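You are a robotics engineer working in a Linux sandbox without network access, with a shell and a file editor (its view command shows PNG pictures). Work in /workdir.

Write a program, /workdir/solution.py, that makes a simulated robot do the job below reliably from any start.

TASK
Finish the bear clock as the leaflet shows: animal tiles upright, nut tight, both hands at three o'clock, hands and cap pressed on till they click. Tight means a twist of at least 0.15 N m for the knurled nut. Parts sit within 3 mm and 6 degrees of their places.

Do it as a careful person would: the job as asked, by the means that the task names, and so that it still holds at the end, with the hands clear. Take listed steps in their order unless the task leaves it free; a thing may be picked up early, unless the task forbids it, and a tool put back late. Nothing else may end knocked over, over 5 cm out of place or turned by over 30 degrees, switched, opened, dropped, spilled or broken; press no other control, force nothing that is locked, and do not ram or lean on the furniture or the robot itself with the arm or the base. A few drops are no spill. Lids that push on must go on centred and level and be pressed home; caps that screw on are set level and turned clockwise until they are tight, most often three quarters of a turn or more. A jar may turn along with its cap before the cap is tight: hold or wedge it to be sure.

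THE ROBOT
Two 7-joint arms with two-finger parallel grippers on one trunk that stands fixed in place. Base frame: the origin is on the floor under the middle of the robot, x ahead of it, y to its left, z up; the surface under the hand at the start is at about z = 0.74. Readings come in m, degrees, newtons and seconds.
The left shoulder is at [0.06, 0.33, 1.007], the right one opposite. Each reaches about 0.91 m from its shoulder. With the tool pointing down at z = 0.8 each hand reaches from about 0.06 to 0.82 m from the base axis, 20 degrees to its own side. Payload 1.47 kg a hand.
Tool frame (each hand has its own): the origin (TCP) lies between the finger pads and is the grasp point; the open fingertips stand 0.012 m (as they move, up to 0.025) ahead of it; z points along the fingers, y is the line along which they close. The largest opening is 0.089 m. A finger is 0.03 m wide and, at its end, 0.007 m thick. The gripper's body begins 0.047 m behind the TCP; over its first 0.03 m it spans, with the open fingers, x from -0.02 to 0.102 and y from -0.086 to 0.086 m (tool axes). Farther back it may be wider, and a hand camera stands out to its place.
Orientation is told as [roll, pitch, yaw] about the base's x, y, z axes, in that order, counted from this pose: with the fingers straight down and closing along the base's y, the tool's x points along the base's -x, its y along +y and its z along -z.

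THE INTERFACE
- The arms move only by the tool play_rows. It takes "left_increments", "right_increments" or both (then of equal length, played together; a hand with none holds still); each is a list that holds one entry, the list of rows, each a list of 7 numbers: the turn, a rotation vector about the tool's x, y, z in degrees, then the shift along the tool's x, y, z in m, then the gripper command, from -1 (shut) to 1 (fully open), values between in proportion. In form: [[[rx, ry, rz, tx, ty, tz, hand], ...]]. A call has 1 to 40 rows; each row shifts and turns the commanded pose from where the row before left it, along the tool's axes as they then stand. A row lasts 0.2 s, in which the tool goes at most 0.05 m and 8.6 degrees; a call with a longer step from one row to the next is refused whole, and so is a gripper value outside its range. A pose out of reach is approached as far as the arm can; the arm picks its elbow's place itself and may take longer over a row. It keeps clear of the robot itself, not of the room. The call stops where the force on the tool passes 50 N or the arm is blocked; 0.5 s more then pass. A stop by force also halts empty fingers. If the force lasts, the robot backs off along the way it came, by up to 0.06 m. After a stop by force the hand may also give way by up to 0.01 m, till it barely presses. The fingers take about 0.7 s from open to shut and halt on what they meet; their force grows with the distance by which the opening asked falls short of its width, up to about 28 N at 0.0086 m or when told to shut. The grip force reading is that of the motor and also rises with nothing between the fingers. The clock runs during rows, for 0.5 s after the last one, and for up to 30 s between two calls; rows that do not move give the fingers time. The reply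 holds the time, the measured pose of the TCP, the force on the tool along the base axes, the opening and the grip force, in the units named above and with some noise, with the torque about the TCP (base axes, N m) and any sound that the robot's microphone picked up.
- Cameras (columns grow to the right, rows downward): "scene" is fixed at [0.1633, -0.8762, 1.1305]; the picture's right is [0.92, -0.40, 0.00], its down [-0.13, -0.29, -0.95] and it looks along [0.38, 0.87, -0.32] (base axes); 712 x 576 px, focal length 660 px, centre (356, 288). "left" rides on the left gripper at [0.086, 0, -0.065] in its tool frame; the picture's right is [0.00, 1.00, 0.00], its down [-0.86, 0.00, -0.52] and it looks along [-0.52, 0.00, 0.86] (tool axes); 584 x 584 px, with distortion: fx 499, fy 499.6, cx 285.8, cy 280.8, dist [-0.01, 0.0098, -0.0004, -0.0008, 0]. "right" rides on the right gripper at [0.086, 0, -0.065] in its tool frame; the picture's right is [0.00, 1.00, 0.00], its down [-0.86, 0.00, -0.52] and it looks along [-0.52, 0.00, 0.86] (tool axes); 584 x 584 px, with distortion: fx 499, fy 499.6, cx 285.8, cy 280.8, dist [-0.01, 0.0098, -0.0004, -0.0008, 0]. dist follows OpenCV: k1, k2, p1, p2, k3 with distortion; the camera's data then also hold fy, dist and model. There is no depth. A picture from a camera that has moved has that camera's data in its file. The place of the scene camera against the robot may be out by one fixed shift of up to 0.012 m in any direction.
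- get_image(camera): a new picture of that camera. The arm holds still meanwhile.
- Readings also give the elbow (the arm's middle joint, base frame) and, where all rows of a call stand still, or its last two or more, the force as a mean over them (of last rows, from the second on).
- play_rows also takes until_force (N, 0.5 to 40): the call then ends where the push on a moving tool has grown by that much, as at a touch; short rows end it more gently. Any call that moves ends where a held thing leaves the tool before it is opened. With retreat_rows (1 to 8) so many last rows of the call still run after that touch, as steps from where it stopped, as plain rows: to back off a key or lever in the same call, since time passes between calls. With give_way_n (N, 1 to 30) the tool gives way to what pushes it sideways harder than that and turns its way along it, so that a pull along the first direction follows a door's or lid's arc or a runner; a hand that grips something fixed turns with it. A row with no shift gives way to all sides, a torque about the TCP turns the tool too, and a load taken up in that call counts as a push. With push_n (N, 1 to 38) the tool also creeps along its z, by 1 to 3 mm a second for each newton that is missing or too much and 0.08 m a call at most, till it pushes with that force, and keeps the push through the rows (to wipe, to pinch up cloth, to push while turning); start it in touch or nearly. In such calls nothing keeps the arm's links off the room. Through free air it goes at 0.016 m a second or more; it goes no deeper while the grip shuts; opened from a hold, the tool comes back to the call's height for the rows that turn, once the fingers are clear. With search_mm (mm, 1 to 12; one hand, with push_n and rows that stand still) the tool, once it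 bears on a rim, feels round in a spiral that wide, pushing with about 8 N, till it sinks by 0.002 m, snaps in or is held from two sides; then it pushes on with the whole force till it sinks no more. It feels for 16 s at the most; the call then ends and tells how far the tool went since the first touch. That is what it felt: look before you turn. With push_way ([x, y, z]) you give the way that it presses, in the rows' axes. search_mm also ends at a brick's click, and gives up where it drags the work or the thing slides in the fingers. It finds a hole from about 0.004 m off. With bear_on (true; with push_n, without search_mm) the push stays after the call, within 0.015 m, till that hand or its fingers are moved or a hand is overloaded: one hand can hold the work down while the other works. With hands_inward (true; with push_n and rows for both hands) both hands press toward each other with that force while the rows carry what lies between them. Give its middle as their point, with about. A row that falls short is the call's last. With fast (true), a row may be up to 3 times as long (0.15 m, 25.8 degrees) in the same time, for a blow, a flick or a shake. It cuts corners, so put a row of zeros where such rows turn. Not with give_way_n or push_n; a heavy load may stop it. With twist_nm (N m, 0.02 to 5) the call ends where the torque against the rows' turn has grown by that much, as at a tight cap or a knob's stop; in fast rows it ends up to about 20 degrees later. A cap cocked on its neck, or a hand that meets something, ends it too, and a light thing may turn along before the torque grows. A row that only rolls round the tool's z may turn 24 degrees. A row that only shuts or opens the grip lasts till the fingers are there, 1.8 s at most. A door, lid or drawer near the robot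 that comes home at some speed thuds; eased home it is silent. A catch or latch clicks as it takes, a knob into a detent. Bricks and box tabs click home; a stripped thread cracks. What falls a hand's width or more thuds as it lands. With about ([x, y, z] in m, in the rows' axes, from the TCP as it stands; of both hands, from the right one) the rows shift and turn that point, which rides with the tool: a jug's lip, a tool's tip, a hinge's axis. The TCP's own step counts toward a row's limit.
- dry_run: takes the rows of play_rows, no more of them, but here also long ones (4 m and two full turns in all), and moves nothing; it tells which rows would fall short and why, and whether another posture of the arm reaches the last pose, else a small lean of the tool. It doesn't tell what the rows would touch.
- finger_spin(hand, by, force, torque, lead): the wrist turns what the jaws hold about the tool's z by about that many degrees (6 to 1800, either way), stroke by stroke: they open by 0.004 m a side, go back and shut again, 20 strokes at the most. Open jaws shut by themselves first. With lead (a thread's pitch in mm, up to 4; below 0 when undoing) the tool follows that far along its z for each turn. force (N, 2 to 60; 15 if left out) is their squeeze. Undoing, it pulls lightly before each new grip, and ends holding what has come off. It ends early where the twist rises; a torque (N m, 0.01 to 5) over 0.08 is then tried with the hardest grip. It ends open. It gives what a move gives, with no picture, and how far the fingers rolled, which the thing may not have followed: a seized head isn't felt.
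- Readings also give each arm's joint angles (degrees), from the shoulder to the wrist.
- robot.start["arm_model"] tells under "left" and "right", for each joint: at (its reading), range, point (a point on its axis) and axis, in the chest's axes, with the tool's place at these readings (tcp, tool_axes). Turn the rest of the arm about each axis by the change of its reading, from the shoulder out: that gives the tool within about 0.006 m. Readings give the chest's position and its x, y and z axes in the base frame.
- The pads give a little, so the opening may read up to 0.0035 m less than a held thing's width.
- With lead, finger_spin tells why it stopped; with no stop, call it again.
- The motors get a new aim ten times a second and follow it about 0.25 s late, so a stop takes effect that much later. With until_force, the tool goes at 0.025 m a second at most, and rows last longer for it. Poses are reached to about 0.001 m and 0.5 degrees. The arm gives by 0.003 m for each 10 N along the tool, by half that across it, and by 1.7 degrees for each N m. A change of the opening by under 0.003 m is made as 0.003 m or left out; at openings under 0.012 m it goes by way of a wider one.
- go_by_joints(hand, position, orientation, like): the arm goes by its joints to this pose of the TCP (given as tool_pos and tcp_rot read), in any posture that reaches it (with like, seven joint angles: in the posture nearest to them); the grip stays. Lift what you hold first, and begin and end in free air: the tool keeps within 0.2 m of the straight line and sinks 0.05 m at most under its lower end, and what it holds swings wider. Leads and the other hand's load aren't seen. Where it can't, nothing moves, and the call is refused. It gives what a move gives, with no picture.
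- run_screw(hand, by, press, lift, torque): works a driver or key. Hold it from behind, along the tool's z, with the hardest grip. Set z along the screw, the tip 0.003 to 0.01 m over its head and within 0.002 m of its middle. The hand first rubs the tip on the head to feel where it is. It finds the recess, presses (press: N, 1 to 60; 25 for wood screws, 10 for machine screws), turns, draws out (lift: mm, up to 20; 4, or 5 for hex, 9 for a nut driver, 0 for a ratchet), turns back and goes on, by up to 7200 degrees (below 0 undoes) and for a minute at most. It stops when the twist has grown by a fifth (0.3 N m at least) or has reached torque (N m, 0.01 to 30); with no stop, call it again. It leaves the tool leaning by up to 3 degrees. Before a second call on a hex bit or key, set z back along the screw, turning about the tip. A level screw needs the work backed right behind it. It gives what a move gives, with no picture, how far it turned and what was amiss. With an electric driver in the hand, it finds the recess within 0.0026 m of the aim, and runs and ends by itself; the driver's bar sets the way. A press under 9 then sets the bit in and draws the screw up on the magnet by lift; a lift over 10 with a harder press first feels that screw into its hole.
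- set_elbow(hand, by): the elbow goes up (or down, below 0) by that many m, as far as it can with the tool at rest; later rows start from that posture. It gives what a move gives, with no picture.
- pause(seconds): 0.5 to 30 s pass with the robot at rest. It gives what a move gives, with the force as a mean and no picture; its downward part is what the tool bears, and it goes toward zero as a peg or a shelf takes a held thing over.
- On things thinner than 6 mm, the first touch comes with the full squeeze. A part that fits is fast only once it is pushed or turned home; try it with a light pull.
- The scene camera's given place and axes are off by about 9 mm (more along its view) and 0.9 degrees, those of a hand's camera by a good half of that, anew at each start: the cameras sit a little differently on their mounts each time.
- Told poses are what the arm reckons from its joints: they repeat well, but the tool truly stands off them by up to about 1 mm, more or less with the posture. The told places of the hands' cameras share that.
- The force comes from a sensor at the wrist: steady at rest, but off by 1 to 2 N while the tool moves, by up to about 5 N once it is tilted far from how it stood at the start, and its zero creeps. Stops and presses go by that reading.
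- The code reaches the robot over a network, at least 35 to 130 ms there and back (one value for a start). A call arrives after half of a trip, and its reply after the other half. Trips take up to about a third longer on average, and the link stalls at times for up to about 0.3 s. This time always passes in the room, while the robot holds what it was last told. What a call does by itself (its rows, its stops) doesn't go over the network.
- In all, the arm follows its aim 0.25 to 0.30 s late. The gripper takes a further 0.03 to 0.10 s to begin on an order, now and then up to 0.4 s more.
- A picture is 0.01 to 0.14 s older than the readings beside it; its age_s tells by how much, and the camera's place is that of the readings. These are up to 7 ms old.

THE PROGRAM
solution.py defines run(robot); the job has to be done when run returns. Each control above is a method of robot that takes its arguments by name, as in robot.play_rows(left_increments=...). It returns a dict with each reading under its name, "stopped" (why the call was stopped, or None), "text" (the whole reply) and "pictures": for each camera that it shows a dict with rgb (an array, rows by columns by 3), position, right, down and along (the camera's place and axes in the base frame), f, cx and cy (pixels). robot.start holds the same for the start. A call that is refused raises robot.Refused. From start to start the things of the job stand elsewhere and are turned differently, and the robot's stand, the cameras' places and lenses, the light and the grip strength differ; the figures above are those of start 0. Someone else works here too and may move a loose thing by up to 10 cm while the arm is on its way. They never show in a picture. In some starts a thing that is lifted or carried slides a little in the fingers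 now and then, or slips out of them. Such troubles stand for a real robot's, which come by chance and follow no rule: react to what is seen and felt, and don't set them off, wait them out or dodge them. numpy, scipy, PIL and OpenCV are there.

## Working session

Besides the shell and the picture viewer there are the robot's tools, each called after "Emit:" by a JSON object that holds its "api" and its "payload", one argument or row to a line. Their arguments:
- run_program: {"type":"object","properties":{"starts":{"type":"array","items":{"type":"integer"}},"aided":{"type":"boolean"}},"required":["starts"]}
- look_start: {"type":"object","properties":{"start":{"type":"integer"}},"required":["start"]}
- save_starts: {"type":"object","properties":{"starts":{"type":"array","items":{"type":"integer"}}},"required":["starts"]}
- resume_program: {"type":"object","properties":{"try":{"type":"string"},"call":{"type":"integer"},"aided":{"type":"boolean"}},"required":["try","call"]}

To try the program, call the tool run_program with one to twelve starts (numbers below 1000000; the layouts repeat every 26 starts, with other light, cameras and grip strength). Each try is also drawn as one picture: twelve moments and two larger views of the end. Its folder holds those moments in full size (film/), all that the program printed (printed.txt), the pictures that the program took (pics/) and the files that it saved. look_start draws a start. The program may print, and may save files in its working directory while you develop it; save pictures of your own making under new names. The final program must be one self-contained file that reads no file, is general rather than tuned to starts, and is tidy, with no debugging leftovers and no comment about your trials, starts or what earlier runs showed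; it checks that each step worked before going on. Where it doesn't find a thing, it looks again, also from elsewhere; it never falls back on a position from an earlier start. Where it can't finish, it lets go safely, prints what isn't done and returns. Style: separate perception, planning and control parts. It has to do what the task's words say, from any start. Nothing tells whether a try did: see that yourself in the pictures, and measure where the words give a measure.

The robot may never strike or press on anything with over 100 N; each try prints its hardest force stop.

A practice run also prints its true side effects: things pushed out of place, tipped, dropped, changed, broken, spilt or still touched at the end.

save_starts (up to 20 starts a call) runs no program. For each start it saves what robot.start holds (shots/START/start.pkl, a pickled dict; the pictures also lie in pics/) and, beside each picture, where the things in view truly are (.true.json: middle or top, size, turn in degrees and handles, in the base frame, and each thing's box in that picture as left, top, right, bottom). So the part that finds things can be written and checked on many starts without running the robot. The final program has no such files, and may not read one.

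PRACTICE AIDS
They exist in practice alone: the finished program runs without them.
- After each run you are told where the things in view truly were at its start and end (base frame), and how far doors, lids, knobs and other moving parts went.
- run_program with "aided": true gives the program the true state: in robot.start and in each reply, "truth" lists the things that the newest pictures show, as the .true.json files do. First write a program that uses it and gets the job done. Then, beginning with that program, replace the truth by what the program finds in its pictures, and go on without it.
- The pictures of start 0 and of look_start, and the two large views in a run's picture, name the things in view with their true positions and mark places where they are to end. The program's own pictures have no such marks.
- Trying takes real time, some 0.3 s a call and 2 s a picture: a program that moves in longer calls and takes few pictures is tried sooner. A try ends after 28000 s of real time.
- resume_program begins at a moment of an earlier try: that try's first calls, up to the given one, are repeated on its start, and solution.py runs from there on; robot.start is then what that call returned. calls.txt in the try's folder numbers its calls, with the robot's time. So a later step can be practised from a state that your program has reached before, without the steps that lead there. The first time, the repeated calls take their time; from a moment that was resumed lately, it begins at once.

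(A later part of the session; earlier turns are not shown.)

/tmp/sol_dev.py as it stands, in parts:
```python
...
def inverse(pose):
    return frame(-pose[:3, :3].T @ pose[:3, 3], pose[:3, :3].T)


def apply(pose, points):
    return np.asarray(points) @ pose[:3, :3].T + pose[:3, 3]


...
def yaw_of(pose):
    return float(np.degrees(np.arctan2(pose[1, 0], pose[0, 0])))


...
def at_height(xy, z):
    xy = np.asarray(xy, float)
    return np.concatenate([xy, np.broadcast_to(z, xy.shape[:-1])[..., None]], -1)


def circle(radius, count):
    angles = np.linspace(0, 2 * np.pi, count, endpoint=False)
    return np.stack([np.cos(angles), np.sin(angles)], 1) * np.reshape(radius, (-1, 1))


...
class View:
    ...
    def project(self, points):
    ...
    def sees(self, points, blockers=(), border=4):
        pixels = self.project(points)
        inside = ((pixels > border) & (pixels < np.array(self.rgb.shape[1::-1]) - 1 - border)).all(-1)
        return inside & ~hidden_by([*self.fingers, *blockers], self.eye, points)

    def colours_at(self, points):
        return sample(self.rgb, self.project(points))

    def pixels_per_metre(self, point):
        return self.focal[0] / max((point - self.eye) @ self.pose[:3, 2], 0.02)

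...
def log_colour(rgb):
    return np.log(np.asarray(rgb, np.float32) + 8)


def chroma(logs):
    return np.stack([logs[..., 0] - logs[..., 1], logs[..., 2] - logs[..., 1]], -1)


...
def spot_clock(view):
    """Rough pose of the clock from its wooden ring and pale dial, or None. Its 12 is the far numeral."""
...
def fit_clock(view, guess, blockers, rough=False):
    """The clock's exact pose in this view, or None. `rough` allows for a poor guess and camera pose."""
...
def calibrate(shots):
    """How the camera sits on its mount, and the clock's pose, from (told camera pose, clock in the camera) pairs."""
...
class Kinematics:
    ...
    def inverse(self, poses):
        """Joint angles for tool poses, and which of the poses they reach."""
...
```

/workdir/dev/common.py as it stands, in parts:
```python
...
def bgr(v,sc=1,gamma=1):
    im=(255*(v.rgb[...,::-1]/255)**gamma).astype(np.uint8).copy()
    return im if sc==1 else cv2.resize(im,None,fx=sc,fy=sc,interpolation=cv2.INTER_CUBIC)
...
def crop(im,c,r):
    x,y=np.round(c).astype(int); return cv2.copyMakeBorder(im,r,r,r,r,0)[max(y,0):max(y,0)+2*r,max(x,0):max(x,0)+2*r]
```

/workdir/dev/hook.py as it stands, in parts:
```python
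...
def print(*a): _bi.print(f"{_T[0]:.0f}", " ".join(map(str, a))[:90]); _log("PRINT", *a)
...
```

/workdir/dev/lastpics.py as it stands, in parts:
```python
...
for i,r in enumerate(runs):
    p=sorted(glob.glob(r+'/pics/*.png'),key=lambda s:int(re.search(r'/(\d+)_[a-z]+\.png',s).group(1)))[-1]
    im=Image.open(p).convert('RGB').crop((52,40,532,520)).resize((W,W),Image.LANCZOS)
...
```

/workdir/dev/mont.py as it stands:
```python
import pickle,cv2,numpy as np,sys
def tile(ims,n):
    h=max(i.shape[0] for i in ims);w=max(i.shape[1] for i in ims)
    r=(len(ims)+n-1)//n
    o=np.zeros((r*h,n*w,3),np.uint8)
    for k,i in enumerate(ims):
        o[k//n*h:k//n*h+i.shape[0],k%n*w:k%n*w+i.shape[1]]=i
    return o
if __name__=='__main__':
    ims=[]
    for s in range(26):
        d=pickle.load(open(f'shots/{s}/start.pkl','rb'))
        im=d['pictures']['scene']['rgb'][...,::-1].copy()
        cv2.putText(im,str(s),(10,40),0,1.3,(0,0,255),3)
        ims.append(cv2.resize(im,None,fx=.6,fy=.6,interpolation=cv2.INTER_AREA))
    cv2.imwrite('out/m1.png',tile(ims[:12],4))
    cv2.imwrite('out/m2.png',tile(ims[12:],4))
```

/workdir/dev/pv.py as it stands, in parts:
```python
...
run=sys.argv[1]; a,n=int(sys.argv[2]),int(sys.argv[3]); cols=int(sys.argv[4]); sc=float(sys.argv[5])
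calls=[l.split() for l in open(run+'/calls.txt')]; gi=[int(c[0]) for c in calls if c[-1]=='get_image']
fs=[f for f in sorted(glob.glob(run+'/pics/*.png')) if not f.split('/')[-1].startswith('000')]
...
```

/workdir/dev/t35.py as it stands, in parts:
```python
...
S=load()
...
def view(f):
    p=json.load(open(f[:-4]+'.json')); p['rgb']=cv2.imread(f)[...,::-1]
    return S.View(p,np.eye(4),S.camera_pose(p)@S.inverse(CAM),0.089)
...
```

View /workdir/out/a.png

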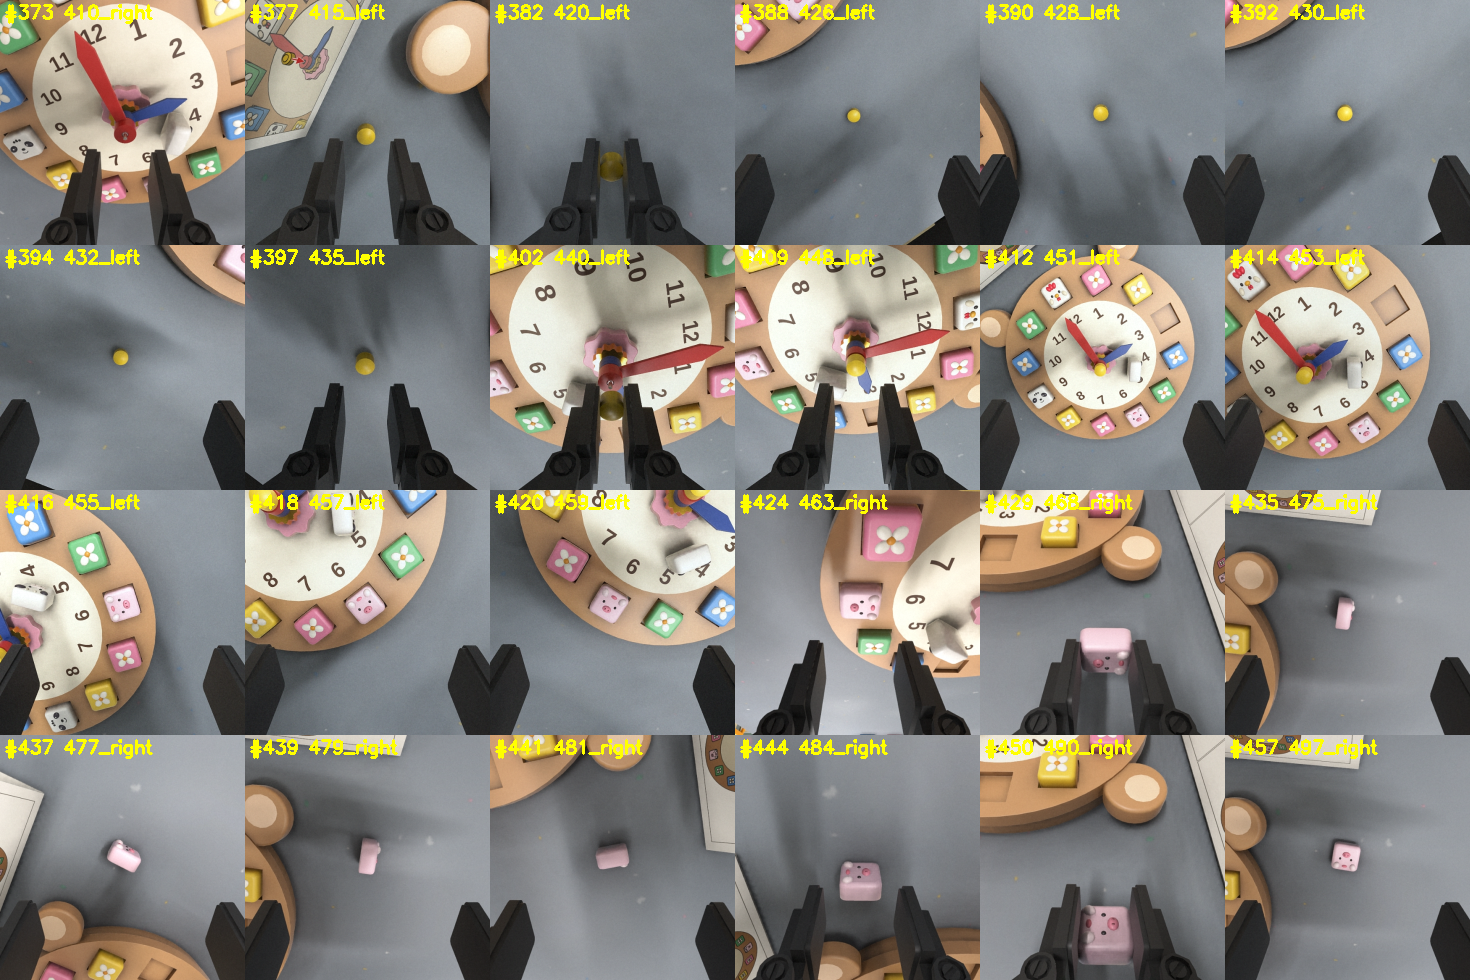

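```bash
cd /workdir; cat dev/t35.py; echo ------; cat dev/build.py; echo ------; ls -t dev | head -50; echo; cat dev/common.py | head -40
```

```text
from common import *
S=load()
ax=np.array([[0,1,0],[-0.857,0,-0.515],[-0.515,0,0.857]]).T
CAM=S.frame((0.086,0,-0.065),S.Rotation.from_matrix(ax).as_matrix())
def view(f):
    p=json.load(open(f[:-4]+'.json')); p['rgb']=cv2.imread(f)[...,::-1]
    return S.View(p,np.eye(4),S.camera_pose(p)@S.inverse(CAM),0.089)
if __name__=='__main__':
    run=sys.argv[1]
    Q=[]
    al=S.align
    def al2(*a,**k):
        r=al(*a,**k); Q.append(r[1]); return r
    S.align=al2
    for cam,n in (('right',4),('left',7)):
        shots=[]
        for f in [f for f in sorted(glob.glob(run+f'/pics/*_{cam}.png')) if '/000' not in f][:n]:
            v=view(f); r=S.spot_clock(v); c=None if r is None else S.fit_clock(v,r,[],rough=True)
            print(os.path.basename(f),None if r is None else (r[:3,3]*1e3,round(S.yaw_of(r),1)),np.round(Q[-2:],2),None if c is None else (c[:3,3]*1e3,S.Rotation.from_matrix(c[:3,:3]).as_rotvec(degrees=True)))
            if c is None: continue
            shots.append((v.told,S.inverse(v.pose)@c))
            if len(shots)>=4:
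                m,cl,e=S.calibrate(shots[-4:]); print('   last4',delta(S,np.eye(4),m),cl[:3,3]*1e3,round(e*1e3,2))
        m,cl,e=S.calibrate(shots); print('   all',delta(S,np.eye(4),m),cl[:3,3]*1e3,round(e*1e3,2))
        for t,s in shots: print('      ',delta(S,cl,t@m@s))
------
import sys; sys.path.insert(0,'/workdir/dev')
from common import source
s=source()
if 'final' not in sys.argv[1:]:
    for f in sys.argv[1:]: s+='\n'+open(f).read()
    s+=open('/workdir/dev/hook.py').read()
open('/workdir/solution.py','w').write(s); compile(s,'s','exec'); print(len(s.splitlines()),'lines')
------
final_4.py
t36.py
t35.py
final_3.py
x6.py
src_bak7
lastpics.py
final_2.py
t34.py
hook.py
pv.py
final_1.py
leaf.py
ends.py
src_bak6
t13.py
t33.py
src_bak5
src_bak4
t32.py
t31.py
x5.py
src
t30.py
t29.py
src_bak3
t28.py
t27.py
t26.py
x4.py
src_bak2
t25.py
t24.py
lint.py
t20.py
h.py
t23.py
src_bak1
x3.py
t22.py
t21.py
x2.py
t19.py
t18.py
t17.py
t16.py
t15.py
x1.py
v.py
common.py

import sys,glob,json,pickle,time,os
sys.path.insert(0,'/workdir/dev')
import numpy as np,cv2
from mont import tile
np.set_printoptions(precision=2,suppress=True,linewidth=200)
def source(upto='99'):
    return ''.join(open(f).read() for f in sorted(glob.glob('/workdir/dev/src/*.py')) if os.path.basename(f)[:2]<=upto)
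def load(upto='99'):
    import types
    m=types.ModuleType('sol'); sys.modules['sol']=m; open('/tmp/sol_dev.py','w').write(source(upto)); exec(compile(source(upto),'/tmp/sol_dev.py','exec'),m.__dict__); return m
def tool_of(S,read,h):
    return S.frame(read[h+'_tool_pos'],S.Rotation.from_euler('xyz',read[h+'_tcp_rot'],degrees=True).as_matrix()@np.diag([-1.,1,-1]))
def draw(S,im,view,kind,pose,col=(0,255,0),sc=1):
    c=S.joined(*S.part_contours(kind,S.apply(S.inverse(pose),view.eye)))
    for u in view.project(S.apply(pose,c.points)):
        cv2.circle(im,tuple(np.round(((u+.5)*sc-.5)*16).astype(int)),8,col,-1,cv2.LINE_AA,4)
def kinds(S): return {k.name:k for k in S.TILES+S.FITTINGS}
def events(run):
    if not os.path.isdir(run): run=sorted(glob.glob(f'/workdir/runs/{int(run):03d}_*'))[0]
    return pickle.load(open(run+'/ev.pkl','rb'))
def view_of(S,D,i):
    e=D['ev'][i]; p=dict(e['pic']); p['rgb']=cv2.imdecode(p['rgb'],1)
    return S.View(p,D['mounts'][e['arm']],e['tool'],e['opening'])
def bgr(v,sc=1,gamma=1):
    im=(255*(v.rgb[...,::-1]/255)**gamma).astype(np.uint8).copy()
    return im if sc==1 else cv2.resize(im,None,fx=sc,fy=sc,interpolation=cv2.INTER_CUBIC)
def dots(im,px,col,sc=1):
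    for u in px: cv2.circle(im,tuple(np.round(((u+.5)*sc-.5)*16).astype(int)),8,col,-1,cv2.LINE_AA,4)
def delta(S,a,b):
    e=S.inverse(a)@b
    return np.r_[e[:3,3]*1e3,S.Rotation.from_matrix(e[:3,:3]).as_rotvec(degrees=True)]
def crop(im,c,r):
    x,y=np.round(c).astype(int); return cv2.copyMakeBorder(im,r,r,r,r,0)[max(y,0):max(y,0)+2*r,max(x,0):max(x,0)+2*r]
```

```bash
cd /workdir; cat dev/src/10_models.py
```

```text
# ======================================================================================
# Models: the kit, its surroundings and the gripper
# ======================================================================================

TABLE_Z = 0.740

# The clock's frame lies in the middle of its top face, with x toward 12 o'clock.
CLOCK_HEIGHT = 0.030
CLOCK_RADIUS = 0.134
DIAL_RADIUS = 0.0799
DIAL_HEIGHT = 0.0004
POCKET_RING = 0.105
POCKET_HALF = 0.0153
POCKET_DEPTH = 0.005
SPINDLE_HEIGHT = 0.048
EARS = np.array([[0.108, 0.098], [0.108, -0.098]])
EAR_RADIUS = 0.025
NUMERALS = MM * np.array([                       # centres of the ink of 1 to 12
    (54.81, -31.91), (31.64, -55.28), (-0.10, -64.40), (-32.12, -55.96), (-55.23, -31.67), (-64.16, 0.36),
    (-53.70, 31.97), (-32.06, 55.65), (0.25, 63.96), (31.88, 54.90), (55.00, 32.07), (63.71, -0.35)])

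# The leaflet's frame lies under the middle of its lower edge, with x away from the robot.
LEAFLET_HALF_WIDTH = 0.210
LEAFLET_HEIGHT = 0.265
LEAFLET_SLOPE = 0.56                             # how far it leans back per unit of height

# The free part of the table around the clock, up to the walls and the neighbouring kit.
ROOM_AHEAD, ROOM_BEHIND, ROOM_LEFT, ROOM_RIGHT = 0.39, 0.39, 0.62, 0.57


def pocket_centre(hour):
    angle = np.radians(30 * hour)
    return POCKET_RING * np.array([np.cos(angle), -np.sin(angle)])


@dataclass(frozen=True)
class Kind:
    """A kind of part. Its frame lies in the middle of its foot; x is the picture's up or the hand's tip."""
    name: str
    shape: str
    colour: tuple
    width: float                                 # between the pads
    height: float
    symmetry: float                              # degrees after which it looks the same; 0 if round
    marks: tuple = ()                            # ellipses on a tile: x, y, half axes (mm), turn, colour
    hole: float = 0.0                            # radius
    blade: float = 0.0                           # from a hand's hub to its tip

    @property
    def flats(self):
        """The first heading at which the pads lie flat on it, and the step to the next; a hand's hub has eight."""
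        return {"tile": (0, 90), "rosette": (22.5, 45), "hand": (22.5, 45), "nut": (15, 30), "cap": (0, 15)}[self.shape]

    @property
    def clicks(self):
        return self.shape in ("hand", "cap")

    @property
    def radius(self):
        return self.width * {"tile": 0.65, "rosette": 0.55}.get(self.shape, 0.52)


def both_sides(x, y, along, across, angle, colour):
    return (x, y, along, across, angle, colour), (x, -y, along, across, -angle, colour)


WHITE, BLACK, RED, ORANGE, CREAM = (225, 222, 220), (48, 44, 52), (215, 45, 65), (215, 140, 45), (205, 195, 175)
MARK_HEIGHT = 0.0146
FLOWER = (*both_sides(4.2, 4.2, 4.3, 3.35, 45, WHITE), *both_sides(-4.2, 4.2, 4.3, 3.35, -45, WHITE),
          (0, 0, 2.4, 2.4, 0, ORANGE))
HEN_FACE = (*both_sides(8.4, 4.0, 3.7, 2.6, 25, RED), (9.2, 0, 4.1, 2.5, 0, RED),
            *both_sides(-1.0, 5.5, 1.65, 1.45, 0, BLACK), *both_sides(-8.0, 1.2, 2.2, 1.25, 0, RED),
            *both_sides(-6.0, 10.0, 3.9, 2.6, -25, CREAM), (-3.5, 0, 2.4, 2.9, 0, ORANGE))
COW_FACE = (*both_sides(7.0, 10.0, 4.3, 3.2, 43, BLACK), *both_sides(9.5, 3.4, 2.3, 1.35, 15, CREAM),
            *both_sides(0.5, 4.6, 1.3, 1.1, 0, BLACK), (-6.5, 0, 4.0, 7.3, 0, (220, 195, 195)),
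            *both_sides(-6.0, 2.65, 0.7, 0.65, 0, (110, 80, 80)))
PIGLET_FACE = (*both_sides(9.0, 9.0, 3.8, 3.3, 0, (228, 215, 222)), (9.0, 0, 1.65, 2.9, 0, (220, 125, 150)),
               *both_sides(1.0, 6.0, 1.3, 1.15, 0, BLACK), (-4.0, 0, 3.15, 4.3, 0, (205, 115, 140)),
               *both_sides(-4.5, 1.7, 1.0, 0.7, 0, (140, 65, 80)))
PANDA_FACE = (*both_sides(1.0, 8.5, 4.2, 3.15, -55, BLACK), (-2.5, 0, 1.3, 1.85, 0, BLACK),
              (8.5, 0, 1.5, 1.1, 0, BLACK), *both_sides(8.0, 3.0, 1.1, 1.1, 0, BLACK),
              *both_sides(1.0, 7.6, 0.8, 0.8, 0, WHITE))


def tile_kind(name, colour, marks):
    return Kind(name, "tile", colour, 0.029, 0.014, 90 if marks is FLOWER else 360, marks)


HEN = tile_kind("hen tile", WHITE, HEN_FACE)
COW = tile_kind("cow tile", WHITE, COW_FACE)
PIGLET = tile_kind("piglet tile", (222, 182, 202), PIGLET_FACE)
PANDA = tile_kind("panda tile", WHITE, PANDA_FACE)
PINK = tile_kind("pink flower tile", (222, 125, 162), FLOWER)
YELLOW = tile_kind("yellow flower tile", (212, 180, 65), FLOWER)
BLUE = tile_kind("blue flower tile", (80, 135, 205), FLOWER)
GREEN = tile_kind("green flower tile", (88, 165, 108), FLOWER)
ROSETTE = Kind("rosette", "rosette", (225, 152, 178), 0.040, 0.009, 45, hole=0.0047)
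NUT = Kind("knurled nut", "nut", (135, 100, 30), 0.024, 0.012, 30, hole=0.0043)
SHORT_HAND = Kind("short hand", "hand", (45, 65, 135), 0.016, 0.010, 360, hole=0.0032, blade=0.050)
LONG_HAND = Kind("long hand", "hand", (170, 45, 48), 0.016, 0.010, 360, hole=0.0024, blade=0.074)
CAP = Kind("cap", "cap", (200, 165, 45), 0.014, 0.013, 0)
NUT_BOSS = 0.0087                                # radius of the collar under the knurl
TILES = (HEN, COW, PIGLET, PANDA, PINK, YELLOW, BLUE, GREEN)
FITTINGS = (ROSETTE, LONG_HAND, SHORT_HAND, NUT, CAP)

Step = namedtuple("Step", "kind seat")           # the seat is the part's pose in the clock's frame


def in_pocket(kind, hour):
    return Step(kind, flat_pose(*pocket_centre(hour), -POCKET_DEPTH, 0))


def on_spindle(kind, height, yaw=0):
    return Step(kind, flat_pose(0, 0, height, yaw))


LEAFLET_STEPS = (
    on_spindle(ROSETTE, 0.0), on_spindle(NUT, 0.009),
    in_pocket(PANDA, 9), in_pocket(COW, 3), in_pocket(HEN, 12), in_pocket(PIGLET, 6),
    in_pocket(PINK, 1), in_pocket(YELLOW, 2), in_pocket(BLUE, 4), in_pocket(GREEN, 5),
    in_pocket(PINK, 7), in_pocket(YELLOW, 8), in_pocket(BLUE, 10), in_pocket(GREEN, 11),
    on_spindle(SHORT_HAND, 0.022, -90), on_spindle(LONG_HAND, 0.0325), on_spindle(CAP, 0.043))

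# Contours are points with tangents that run anticlockwise round the thing, as the eye sees it.
Contour = namedtuple("Contour", "points tangents")


def joined(*contours):
    return Contour(np.concatenate([c.points for c in contours]), np.concatenate([c.tangents for c in contours]))


def selected(contour, keep):
    return Contour(contour.points[keep], contour.tangents[keep])


def flat_contour(polygon, z, count):
    points, tangents = resample(polygon, count)
    return Contour(at_height(points, z), at_height(tangents, 0))


def prism_contours(polygon, bottom, top, count, eye):
    """The outline of an upright prism, and the near rim of its top."""
    rim = flat_contour(polygon, top, count)
    facing = np.cross(rim.tangents, eye - rim.points)[:, 2] < 0
    return Contour(at_height(rim.points[:, :2], np.where(facing, bottom, top)), rim.tangents), selected(rim, facing)


def convex_outline(cloud, count, eye):
    rays = unit(cloud - eye)
    along = unit(rays.mean(0))
    across = unit(np.cross(along, (0.31, 0.83, 0.46)))
    picture = np.stack([rays @ across, rays @ np.cross(across, along)], 1) / (rays @ along)[:, None]
    return Contour(*resample(cloud[cv2.convexHull(picture.astype(np.float32), returnPoints=False)[:, 0]], count))


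def tile_cloud(half=0.0145, corner=0.0048, edge=0.0038, bottom=0.001, top=0.015):
    """Points on a tile's skin: rounded at its upright corners and round its top."""
    around = circle(1, 32) @ turn("z", 360 / 64)[:2, :2]
    rings = [at_height(np.sign(around) * (half - corner) + around * corner, bottom)]
    for angle in np.radians(np.linspace(0, 90, 6)):
        ring = np.sign(around) * (half - corner) + around * (corner - edge * (1 - np.cos(angle)))
        rings.append(at_height(ring, top - edge * (1 - np.sin(angle))))
    return np.concatenate(rings)


TILE_CLOUD = tile_cloud()
CAP_CLOUD = MM * np.concatenate([at_height(circle(r, 36), z) for r, z in
                                 ((7, 0), *((r, 13.3 - 3.8 * (r / 7) ** 2) for r in (7, 6, 5, 4, 3, 2, 1)))])


def body_of(kind):
    """Outline from above, bottom and top of the rosette, the nut's knurl or a hand's hub."""
    angles = np.linspace(0, 2 * np.pi, 192, endpoint=False)
    if kind is ROSETTE:
        return circle(0.0189 + 0.0029 * np.cos(4 * angles) ** 2, 192), 0.0005, kind.height
    if kind is NUT:
        return circle(0.0113 + 0.0016 * np.cos(6 * angles) ** 2, 192), 0.0032, kind.height
    return circle(kind.width / 2, 192), 0.0, kind.height


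def cloud_of(kind):
    """Points on the skin of a part's body."""
    if kind.shape in ("tile", "cap"):
        return CAP_CLOUD if kind is CAP else TILE_CLOUD
    outline, bottom, top = body_of(kind)
    foot = circle(NUT_BOSS, 48) if kind is NUT else outline
    return np.concatenate([at_height(foot, 0), at_height(outline, bottom), at_height(outline, top)])


def blade_of(kind):
    """Outline from above, bottom and top of a hand's blade."""
    shoulder = kind.blade - 0.014
    outline = np.array([(0.0075, -0.00405), (shoulder, -0.006), (kind.blade, 0), (shoulder, 0.006), (0.0075, 0.00405)])
    return outline, 0.0 if kind is SHORT_HAND else 0.0015, 0.0021


def mark_outline(mark):
    x, y, along, across, angle, _ = mark
    return MM * ((circle(1, 24) * (along, across)) @ turn("z", angle)[:2, :2].T + (x, y))


def covered_by_mark(points, mark):
    x, y, along, across, angle, _ = mark
    local = (points[:, :2] / MM - (x, y)) @ turn("z", angle)[:2, :2]
    return np.hypot(local[:, 0] / (along + 0.5), local[:, 1] / (across + 0.5)) < 1


@lru_cache(None)
def face_contour(marks):
    """The free edges of the larger marks on a tile."""
    marks = [mark for mark in marks if min(mark[2:4]) > 1.0]
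    contours = []
    for mark in marks:
        contour = flat_contour(mark_outline(mark), MARK_HEIGHT, int(4 + 2 * (mark[2] + mark[3])))
        for other in marks:
            if other is not mark:
                contour = selected(contour, ~covered_by_mark(contour.points, other))
        contours.append(contour)
    return joined(*contours)


def unhidden(contour, eye, *drums):
    """The stretches of a contour that no drum (radius, bottom, top) round the z axis hides from the eye."""
    rays = contour.points[:, None] + unit(eye - contour.points)[:, None] * np.arange(MM, 0.025, MM)[:, None]
    return selected(contour, distance_to([cylinder(frame(), *drum) for drum in drums], rays).min(1) > 0)


def fallen_nut_contour(eye):
    knurl, bottom, top = body_of(NUT)
    rims = [flat_contour(knurl, z, 96) for z in (bottom, top)] + [flat_contour(circle(NUT_BOSS, 48), 0, 60)]
    rims += [flat_contour(circle(NUT.hole, 32), z, 24) for z in (0, top)]
    return unhidden(joined(*rims), eye, (0.011, bottom, top), (NUT_BOSS, 0, top))


def part_contours(kind, eye):
    """A part's outline and the edges inside it, for an eye given in the part's frame."""
    if kind.shape in ("tile", "cap"):
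        outline = convex_outline(cloud_of(kind), 72, eye)
        return outline, face_contour(kind.marks) if kind.marks else selected(outline, slice(0))
    if kind is NUT and eye[2] - kind.height < 0.2 * np.linalg.norm(eye):
        return convex_outline(cloud_of(kind), 24, eye), fallen_nut_contour(eye)
    outline, rim = prism_contours(*body_of(kind), 48 if kind.blade else 96, eye)
    hole = flat_contour(circle(kind.hole, 32), kind.height, 24)
    if kind.blade:
        blade, _ = prism_contours(*blade_of(kind), 70, eye)
        root = (outline.points[:, 0] > 0) & (np.abs(outline.points[:, 1]) < 0.005) & (outline.points[:, 2] < MM)
        outline = joined(selected(outline, ~root), unhidden(blade, eye, (kind.width / 2 + MM, 0.002, kind.height)))
    return outline, joined(rim, hole)


def part_boxes(kind, pose, margin=0.0015):
    half = (kind.width / 2 if kind.shape == "tile" else kind.radius) + margin
    boxes = [Box(pose, (-half, -half, 0), (half, half, kind.height + margin), 0.004 if kind.shape == "tile" else half)]
    if kind.blade:
        boxes.append(Box(pose, (0, -0.006 - margin, 0), (kind.blade + margin, 0.006 + margin, 0.002 + margin)))
    return boxes


FULL_OPENING = 0.089
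PAD_HALF_WIDTH = 0.015
FINGER_SECTIONS = (                              # half width, thickness, and from where to where behind the tip
    (0.015, 0.007, 0, 0.042), (0.010, 0.014, 0.008, 0.045), (0.014, 0.045, 0.040, 0.08))
CAMERA_PLACE = np.array([0.086, 0, -0.065])
CAMERA_VIEW = np.array([-0.517, 0, 0.856])


def fingertip_reach(opening):
    """How far the fingertips stand ahead of the TCP."""
    return float(np.interp(opening, (0, 0.018, 0.029, 0.036, 0.0446, 0.067, 0.089),
                           (0.0245, 0.025, 0.0248, 0.0244, 0.0236, 0.0193, 0.0122)))


def finger_boxes(tool, opening, margin=0.0012):
    tip, inner = fingertip_reach(opening), opening / 2 - margin
    boxes = []
    for half, thick, front, back in FINGER_SECTIONS:
        for near, far in ((inner, inner + thick + 2 * margin), (-inner - thick - 2 * margin, -inner)):
            boxes.append(Box(tool, (-half - margin, near, tip - back), (half + margin, far, tip - front + margin)))
    return boxes
```

```bash
cd /workdir; cat dev/hook.py; echo -----; cat dev/x6.py; echo -----; cat dev/x5.py; echo -----; cat dev/x4.py; echo ----; for t in 26 27 28 29 30 31 32; do echo "== t$t"; head -12 dev/t$t.py | cut -c1-220; done
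```

```text
# ---- dev hook ----
import pickle as _pk, time as _tm, traceback as _tb, builtins as _bi
_LOG = open("log.txt", "w", buffering=1)
_EV = []
_T = [0.0]
np.set_printoptions(precision=2, suppress=True, linewidth=250)
def _log(*a): _bi.print(f"{_T[0]:6.1f}", *a, file=_LOG)
def print(*a): _bi.print(f"{_T[0]:.0f}", " ".join(map(str, a))[:90]); _log("PRINT", *a)
def _d(a, b):
    e = inverse(a) @ b
    return np.r_[e[:3, 3] * 1e3, Rotation.from_matrix(e[:3, :3]).as_rotvec(degrees=True)]
_call = Link.call
_N = [0]
def _c(self, control, **k):
    r = _call(self, control, **k); _T[0] = r["t"]; _N[0] += 1
    h = k.get("hand") or ("left" if "left_increments" in k else "right")
    n = len(k[h + "_increments"][0]) if control == "play_rows" else ""
    o = {a: b for a, b in k.items() if "increments" not in a and a not in ("hand", "position", "orientation", "like", "push_way")}
    x = {a: b for a, b in r.items() if not a.startswith(("left", "right", "chest", "stopped")) and a not in ("t", "text", "truth", "pictures")}
    _log(f"#{_N[0]}", h[0], control[:6], n, o or "", np.array(r[h + "_tool_pos"]) * 1e3, "F", r[h + "_force"], "Mz", r[h + "_moment"][2], "w", r[h + "_width"], "J", np.round(r[h + "_joint angles"]).astype(int), x or "", (r["stopped"] or "")[:300].replace("the force on the tool changed by as much as was asked; the commanded pose now lies on the row's line, as far al", "TOUCH")[:200])
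    return r
Link.call = _c
_pic = Link.picture
def _p(self, camera):
    _N[0] += 1
    return _pic(self, camera)
Link.picture = _p
_look = Arm.look
def _l(self):
    pic = self.link.picture(self.name)
    v = View(pic, self.mount, self.pose, self.opening); v.n = len(_EV)
    pic = dict(pic); pic["rgb"] = cv2.imencode(".png", np.asarray(pic["rgb"]))[1]
    _EV.append(dict(pic=pic, arm=self.name, mount=self.mount, tool=self.pose, opening=self.opening, call=_N[0], fits=[],
                    clock=_JOB[0].scene.clock, leaflet=_JOB[0].scene.leaflet, done=[(s.kind.name, s.seat) for s in _JOB[0].scene.done]))
    _log(f"#{_N[0]} picture {v.n}", self.name, "pose-aim", _d(self.aim, self.pose))
    return v
Arm.look = _l
def _wrap(name, show):
    f = globals()[name]
    def g(*a, **k):
        t = _tm.process_time(); r = f(*a, **k); show(r, _tm.process_time() - t, *a, **k); return r
    globals()[name] = g
def _rec(v, *x): _EV[v.n]["fits"].append(x)
def _sp(r, t, v, *a, **k):
    _log("   parts", f"{t:.1f}s", [f"{s.kind.name[:5]} {s.pose[0,3]*1e3:.1f} {s.pose[1,3]*1e3:.1f} {yaw_of(s.pose):.0f} q{s.quality:.2f}" for s in r])
    for s in r: _rec(v, "part", s.kind.name, s.pose, s.quality)
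_wrap("find_parts", _sp)
def _sh(r, t, v, kind, held, *a, **k):
    _log("   held", kind.name, _d(held, r.pose), f"q{r.quality:.2f} {t:.1f}s"); _rec(v, "held", kind.name, v.tool @ r.pose, r.quality, held)
_wrap("fit_held", _sh)
def _sc(r, t, v, guess, *a, **k):
    _log("   clock", None if r is None else _d(guess, r)); _rec(v, "clock", None, r, 0, guess)
_wrap("fit_clock", _sc)
_wrap("calibrate", lambda r, t, *a: _log("   calib", _d(np.eye(4), r[0]), r[1][:3, 3] * 1e3, round(yaw_of(r[1]), 2), "err", round(r[2] * 1e3, 2)))
_wrap("find_leaflet", lambda r, t, *a: _log("   leaflet", None if r is None else (r[:2, 3] * 1e3, round(yaw_of(r))), f"{t:.1f}s"))
_sus = Scene.suspect
def _su(self, v, kind, near):
    t = _tm.process_time(); r = _sus(self, v, kind, near)
    _log("   suspect", kind.name, r and (middle_of(r) * 1e3, round(lean_of(r.pose)), round(r.quality, 2)), f"{_tm.process_time() - t:.1f}s")
    if r: _rec(v, "part", kind.name, r.pose, r.quality)
    return r
Scene.suspect = _su
_ns = Scene.note_stray
def _n(self, views, s):
    _ns(self, views, s)
    r = self.loose[-1]
    if r.kind is s.kind:
        for v in views: _rec(v, "part", r.kind.name, r.pose, r.quality)
Scene.note_stray = _n
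_wrap("plan_carry", lambda r, t, *a: r or _log("   BY JOINTS"))
def _ss(r, t, arms, scene, step):
    p = r[0]
    _log("PLAN", step.kind.name, r[1], p and (p.arm.name, p.part.pose[:2, 3] * 1e3, "tilt", round(np.degrees(np.arcsin(p.grasp[2, 0]))), "cost", round(p.cost, 2)), f"{t:.1f}s")
_wrap("plan_step", _ss)
_bf = best_fit
_LAST = []
def best_fit(*a, **k):
    r = _bf(*a, **k); _LAST[:] = [r]; return r
_is = Scene.is_seated
def _iss(self, v, kind, seat, degrees):
    _LAST.clear(); r = _is(self, v, kind, seat, degrees)
    if _LAST:
        _rec(v, "part", kind.name, _LAST[0].pose, _LAST[0].quality)
        _log("   SEATED", r, kind.name, _d(self.clock @ seat, _LAST[0].pose), round(_LAST[0].quality, 2))
    return r
Scene.is_seated = _iss
_ht = Scene.has_turned
def _htt(self, v, kind, seat):
    r = _ht(self, v, kind, seat); p = _LAST[0]; _rec(v, "part", kind.name, p.pose, p.quality)
    _log("   TURNED", r, kind.name, _d(self.clock @ seat, p.pose), round(p.quality, 2), round(share_in_sight(v, p), 2), "heading", round(wrap(yaw_of(p.pose) - yaw_of(v.tool) - 180))); return r
Scene.has_turned = _htt
_sk = Job.sink
def _snk(self, arm, kind, goal):
    r = _sk(self, arm, kind, goal); _log("   SUNK", r, kind.name, _d(goal, arm.pose)); return r
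Job.sink = _snk
_JOB = []
_init = Job.__init__
def _i(self, robot): _JOB.append(self); _init(self, robot)
Job.__init__ = _i
_run = run
def run(robot):
    try:
        _run(robot)
    except Exception:
        _log(_tb.format_exc()); _bi.print(_tb.format_exc()[-150:])
    _pk.dump(dict(ev=_EV, mounts={a.name: a.mount for a in _JOB[0].arms}), open("ev.pkl", "wb"))
    _bi.print("sim time", _T[0], "calls", _N[0])
-----
LEAFLET_STEPS = LEAFLET_STEPS[:2]
-----
# experiment: tip upright parts onto their sides (and faces), then let the program right them
def _tip(self, kind):
    sc = self.scene
    self.search(kind)
    part = [p for p in sc.loose if p.kind is kind][0]
    plans = []
    for arm in self.arms:
      for ahead in (0.52, 0.6):
        spot = free_spot(sc, kind, (ahead, 0.7 * arm.rest[1, 3]), part)
        for heading in np.arange(kind.flats[0], 360, kind.flats[1] if kind is not CAP else 45):
            grasp = grasp_pose(kind, heading, -14, 0.0015, 0)
            tools = [frame(spot) @ grasp_pose(kind, o, 60, 0.0015, 0) for o in range(-90, 91, 15)]
            sunk = TABLE_Z - apply(tools[0] @ inverse(grasp), cloud_of(kind))[:, 2].min()
            plans.append(plan_transfer([arm], sc, part, [shifted(t, z=max(sunk, 0)) @ inverse(grasp) for t in tools], grasp[None], 0))
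    plan = min(filter(None, plans), key=lambda p: p.cost, default=None)
    if plan is None: print(kind.name, "no tip plan"); return False
    self.pick(plan); self.put_down(plan.arm, plan.target)
    _log("TIPPED", kind.name, plan.target[:3, 3], plan.target[:3, 2], plan.cost)
    return True
def _flip(self, kind):
    sc = self.scene
    self.search(kind)
    part = [p for p in sc.loose if p.kind is kind and has_fallen_over(p.pose)]
    if not part: print(kind.name, "not on side"); return
    part = part[0]
    sc.loose = [p for p in sc.loose if p is not part]
    fake = part._replace(pose=swung(part, middle_of(part), (0, 0, np.pi))); sc.loose.append(fake)
    plan = plan_righting(self.arms, sc, fake)
    if plan is None: print(kind.name, "no flip plan"); sc.loose[-1] = part; return
    keep = Scene.claim
    def cl(s, view, p):
        s.loose[-1] = part; r = keep(s, view, part); return swung(part._replace(pose=r), middle_of(part._replace(pose=r)), (0, 0, np.pi))
    Scene.claim = cl
    try: self.pick(plan)
    finally: Scene.claim = keep
    ck, self.check_load = self.check_load, lambda arm: None
    self.put_down(plan.arm, plan.target); self.check_load = ck
    _log("FLIPPED", kind.name)
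def _right(self, kind):
    for n in range(6):
        try:
            self.search(kind)
            parts = [p for p in self.scene.loose if p.kind is kind]
            fallen = [p for p in parts if has_fallen_over(p.pose)]
            print(kind.name, "lean", [round(lean_of(p.pose)) for p in parts])
            if not fallen: return
            plan = plan_righting(self.arms, self.scene, fallen[0])
            if plan is None: print("no righting plan"); return
            _log("RIGHT", plan.arm.name, plan.cost)
            self.pick(plan); self.put_down(plan.arm, plan.target)
        except Trouble as t:
            print(kind.name, t); self.free_hand()
def _jr(self):
    self.prepare()
    for kind, flip in ((NUT, 0), (CAP, 0), (COW, 0), (BLUE, 1), (NUT, 1), (HEN, 1)):
        try:
            if _tip(self, kind):
                if flip: _flip(self, kind)
                _right(self, kind)
        except Trouble as t: print(kind.name, t); self.free_hand()
    self.travel(self.at_work, self.at_work.rest)
Job.run = _jr
-----
# experiment: tip upright parts onto their sides, take pictures
def _tip(self, kind, n):
    sc = self.scene
    self.search(kind)
    part = [p for p in sc.loose if p.kind is kind][0]
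    spot = free_spot(sc, kind, (sc.clock[0, 3] - 0.2 - 0.07 * (n % 2), -0.2 + 0.08 * n), part)
    plans = []
    for heading in np.arange(kind.flats[0], 360, kind.flats[1]):
        grasp = grasp_pose(kind, heading, -16, 0.0015, 0)
        tools = [frame(spot) @ grasp_pose(kind, o, 62, 0.0015, 0) for o in range(-90, 91, 15)]
        sunk = TABLE_Z - apply(tools[0] @ inverse(grasp), cloud_of(kind))[:, 2].min()
        plans.append(plan_transfer(self.arms, sc, part, [shifted(t, z=max(sunk, 0)) @ inverse(grasp) for t in tools], grasp[None], 0))
    plan = min(filter(None, plans), key=lambda p: p.cost, default=None)
    if plan is None: print(kind.name, "no plan"); return
    self.pick(plan); self.put_down(plan.arm, plan.target)
    _log("TIPPED", kind.name, plan.target[:3, 3], plan.target[:3, 2], plan.cost)
    sc.loose = [p for p in sc.loose if gap_between(p.pose, plan.target) > .02] + [Sighting(kind, plan.target, 0)]
    for h in (0, 80, -80): self.view_of(plan.arm, plan.target[:3, 3], 0.24, h, 15)
def _jr(self):
    self.prepare()
    for n, kind in enumerate((HEN, BLUE, NUT, CAP, COW, YELLOW)):
        try: _tip(self, kind, n)
        except Trouble as t: print(kind.name, t); self.free_hand()
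Job.run = _jr
----
== t26
from common import *
S=load('30'); SC=pickle.load(open('out/scenes.pkl','rb')); d=SC[3]
ch=S.Kinematics(d['model']['left'],S.frame(d['chest'][0],np.array(d['chest'][1]).T))
print(np.array(d['model']['left']['range']).tolist())
table=[S.Box(S.frame(),(-2,-2,0),(2,2,S.TABLE_Z))]
for tilt in (50,58,66):
  print('tilt',tilt)
  for x in (.36,.44,.52,.6,.7):
    row=[]
    for y in (-.1,0,.1,.2,.3,.4):
        hs=np.arange(-120,121,15)
        P=np.array([S.frame((x,y,S.TABLE_Z))@S.grasp_pose(S.HEN,h,tilt,.0015,0) for h in hs])
== t27
from common import *
S=load('30'); SC=pickle.load(open('out/scenes.pkl','rb'))
class A: pass
def setup(s):
    d=SC[s]; arms=[]
    for h in('left','right'):
        a=A(); a.name=h; a.chain=S.Kinematics(d['model'][h],S.frame(d['chest'][0],np.array(d['chest'][1]).T)); a.keep_out=S.rest_space(-1 if h=='left' else 1); a.rest=S.rest_pose(1 if h=='left' else -1); arms.append(a)
    L=d['leaflet'] if s not in(14,17) else d['clock']@S.flat_pose(.185,.07,-.03,0)
    return arms,S.Scene(d['clock'],d['clock'][:2,3],L,[S.Sighting(getattr(S,n),p,1) for n,p in d['parts']])
def routes(plan,sc,z=.02):
    kind=plan.part.kind; ld=S.load_points(kind,S.inverse(plan.grasp)); ob=[*sc.obstacles(plan.part),plan.arm.keep_out]; ch=plan.arm.chain
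    a,b=plan.part.pose@plan.grasp,S.shifted(plan.target@plan.grasp,z=z)
== t28
from t27 import *
rng=np.random.default_rng(int(sys.argv[1])); from collections import Counter; cnt=Counter()
for n in range(int(sys.argv[2])):
    s=rng.integers(26); arms,sc=setup(s); k=rng.integers(17); st=S.LEAFLET_STEPS[k]
    for e in S.LEAFLET_STEPS[:k]:
        c=[p for p in sc.loose if p.kind is e.kind]
        if c: sc.loose=[p for p in sc.loose if p is not c[0]]
        sc.done.append(e)
    c=[p for p in sc.loose if p.kind is st.kind]
    if not c: continue
    part=c[0]; sc.loose=[p for p in sc.loose if p.kind is not st.kind]; mode=rng.choice(['move','slip'])
    for _ in range(200):
== t29
from common import *
S=load('30'); K=kinds(S)
ims=[]
for run,idx,p in (('020_start3',(18,19,20),(0.433,-0.046,0.752)),('020_start3',(24,25,26),(0.37,0.02,0.747)),('020_start3',(30,31,32),(0.439,0.119,0.754)),('019_start43',(18,19,20),(0.558,0.252,0.752))):
    D=events('runs/'+run)
    for i in idx:
        v=view_of(S,D,i); c=v.project(np.array(p))
        ims.append(cv2.resize(crop(bgr(v),c,60),None,fx=2.5,fy=2.5,interpolation=cv2.INTER_CUBIC))
cv2.imwrite('out/a.png',tile(ims,3))
== t30
from common import *
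S=load('30'); K=kinds(S); S._log=print
ims=[]
cases=(('020_start3','knurled nut',(18,19,20),(0.433,-0.046,0.752)),('020_start3','cap',(24,25,26),(0.37,0.02,0.747)),('020_start3','cow tile',(30,31,32),(0.439,0.119,0.754)),('019_start43','knurled nut',(18,19,20),(0.55
for run,name,idx,p in cases:
    D=events('runs/'+run); kind=K[name]; e=D['ev'][idx[0]]
    views=[view_of(S,D,i) for i in idx]
    for v in views:
        sc=S.Scene(e['clock'],e['clock'][:2,3],e['leaflet'],[],[S.Step(K[n],s) for n,s in e['done']])
        t=time.time(); sc.note_parts(v); s=sc.suspect(v,kind,np.array(p[:2])+.02)
        print(run,name,s and (round(s.quality,2),round(S.lean_of(s.pose)),S.middle_of(s)*1e3),f'{time.time()-t:.1f}s')
    t=time.time(); sc.note_stray(views,s); f=sc.loose[-1]; print('   ->',f.kind.name,round(np.degrees(np.arctan2(f.pose[1,2],f.pose[0,2]))),f'{time.time()-t:.1f}s')
== t31
from common import *
S=load('30'); K=kinds(S); ims=[]
for run,idx in (('021_start14',(35,36,37,38)),('021_start3',(104,105,106,107))):
    D=events('runs/'+run)
    f=[f for f in D['ev'][idx[0]]['fits'] if f[0]=='part'][-1]; kind=K[f[1]]; part=S.Sighting(kind,f[2],0)
    for i in idx:
        v=view_of(S,D,i); im=bgr(v,2,.7); draw(S,im,v,kind,f[2],sc=2); ims.append(crop(im,v.project(S.middle_of(part))*2,150))
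        print([round(S.fit_part(v,kind,f[2]@S.flat_pose(0,0,0,r),S.RESTING).quality,2) for r in (0,90,180,270)])
cv2.imwrite('out/a.png',tile(ims,4))
== t32
from common import *
S=load('30'); K=kinds(S); S._log=lambda *a:None
for run in sys.argv[1:]:
    D=events(run); lines=open(run+'/log.txt').read().splitlines()
    for n,l in enumerate(lines):
        if 'STRAY' not in l: continue
        idx=[int(x.split()[3]) for x in lines[n-9:n] if ' picture ' in x][-3:]
        f=[f for f in D['ev'][idx[-1]]['fits'] if f[0]=='part'][-1]; kind=K[f[1]]
        if kind.shape!='tile' or not 60<S.lean_of(f[2])<120: continue
        e=D['ev'][idx[0]]; views=[view_of(S,D,i) for i in idx]
        sc=S.Scene(e['clock'],e['clock'][:2,3],e['leaflet'],[],[])
        fits=[S.agreed(views,*ft) for v in views for ft in sc.stray_fits(v,kind,S.middle_of(S.Sighting(kind,f[2],0))[:2],.015)]
```

```bash
cd /workdir; cp -r dev/src dev/src_bak8; cat > dev/t37.py <<'EOF'
from t35 import *
def replica(run):
    calls=[l.split() for l in open(run+'/calls.txt')]; gi=[int(c[0]) for c in calls if c[-1]=='get_image']
    fs=[f for f in sorted(glob.glob(run+'/pics/*.png')) if not f.split('/')[-1].startswith('000')]
    F=dict(zip(gi,fs)); M={}
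    for cam in ('right','left'):
        shots=[]
        for f in [f for f in fs if cam in f][:4]:
            v=view(f); r=S.spot_clock(v); c=None if r is None else S.fit_clock(v,r,[],rough=True)
            if c is not None: shots.append((v.told,S.inverse(v.pose)@c))
        M[cam],clock,e=S.calibrate(shots)
    def V(c):
        v=view(F[c]); v.pose=v.told@M['left' if 'left' in F[c] else 'right']; return v
    return V,clock,F
if __name__=='__main__':
    V,clock,F=replica('runs/048_start2037'); print(clock[:3,3],S.yaw_of(clock))
    ims=[]
    for c in (90,92,100,102,108,414,416,420):
        v=V(c); p=np.array((.599,-.075,.784)); u=v.project(p)
        dial=np.median(S.log_colour(v.colours_at(S.apply(clock,S.at_height(S.circle(0.045,40),0)))),0)
        logs=S.log_colour(cv2.GaussianBlur(v.rgb,None,1.0))-dial; t=S.chroma(logs)
        r=int(.05*v.pixels_per_metre(p))
        def cr(im): return cv2.resize(crop(im,u,r),(180,180))
        g=lambda a,k: cv2.cvtColor(np.clip(128+k*a,0,255).astype(np.uint8),cv2.COLOR_GRAY2BGR)
        ims+= [cr(bgr(v)),cr(g(t[...,0],1000)),cr(g(t[...,1],1000)),cr(g(logs.mean(-1),200))]
        print(c,np.exp(dial)-8)
    cv2.imwrite('out/a.png',tile(ims,8))
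EOF
OMP_NUM_THREADS=1 python dev/t37.py
```

```text
[ 0.63 -0.04  0.77] 0.01706841061611619
90 [215.51 206.05 186.13]
92 [212.7  201.28 180.73]
100 [223.28 210.85 189.2 ]
102 [226.4  216.42 197.39]
108 [224.31 214.5  193.61]
414 [198.29 192.45 175.76]
416 [215.78 211.23 191.36]
420 [235.7  234.7  218.69]
```

View /workdir/out/a.png

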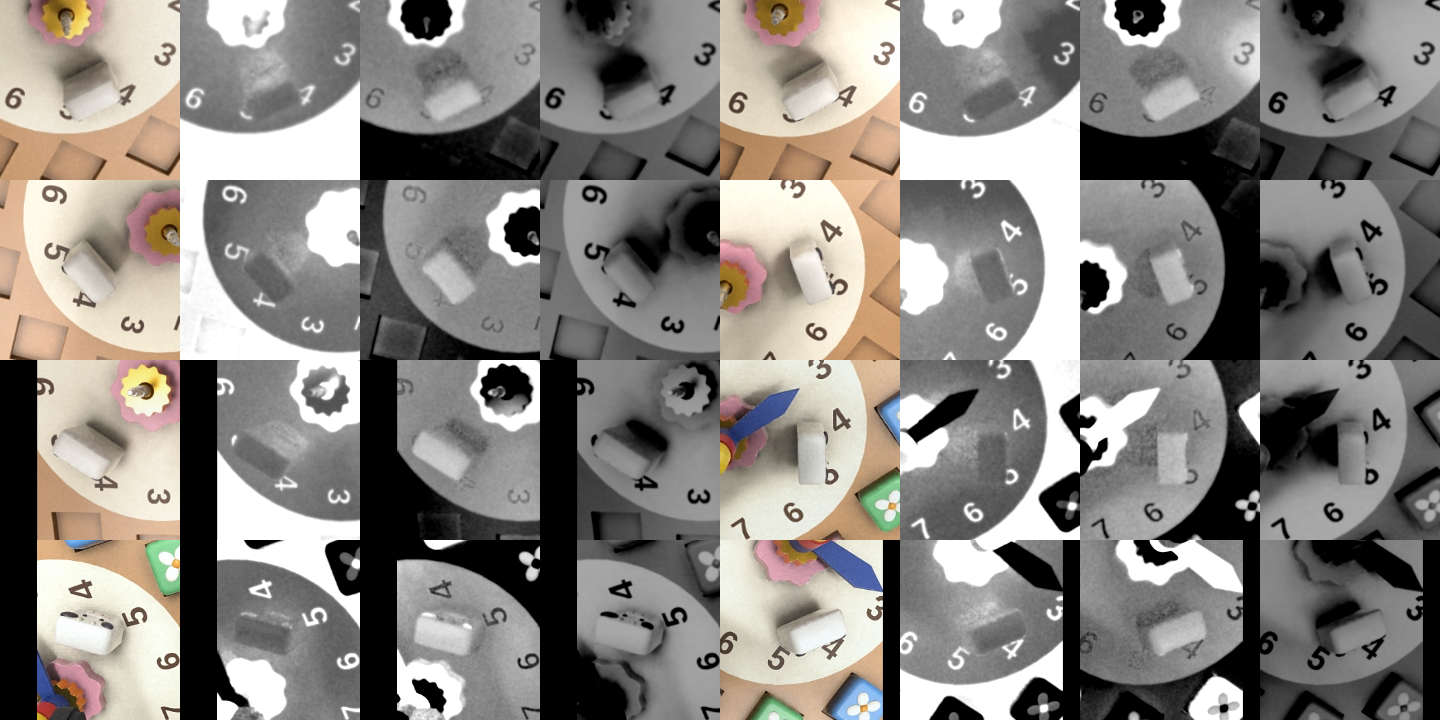

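```bash
cd /workdir; cat > dev/t38.py <<'EOF'
from t35 import *
R=[]
for run in sorted(glob.glob('runs/04[58]_start*')):
    for cam in ('right','left'):
        f=[f for f in sorted(glob.glob(run+f'/pics/*_{cam}.png')) if '/000' not in f][2]
        v=view(f); c=S.spot_clock(v)
        if c is None: continue
        dial=np.median(S.log_colour(v.colours_at(S.apply(c,S.at_height(S.circle(0.045,40),0)))),0)
        pts=S.apply(c,S.at_height(S.circle(0.17,80),-.03)); pts=pts[v.sees(pts)&(pts[:,0]<c[0,3]+.05)]
        if len(pts)<8: continue
        tab=np.median(S.log_colour(v.colours_at(pts)),0)
        R.append(np.r_[dial-tab,S.chroma(dial-tab),np.exp(dial).max()-8])
R=np.array(R); np.set_printoptions(precision=3); print(len(R)); print(np.percentile(R,(0,10,50,90,100),axis=0))
EOF
OMP_NUM_THREADS=1 python dev/t38.py
```

```text
48
[[  0.537   0.456   0.304   0.     -0.161 167.817]
 [  0.58    0.537   0.406   0.039  -0.142 198.879]
 [  0.673   0.617   0.492   0.064  -0.133 223.27 ]
 [  0.774   0.711   0.579   0.077  -0.103 252.249]
 [  0.854   0.784   0.65    0.092  -0.076 254.728]]
```

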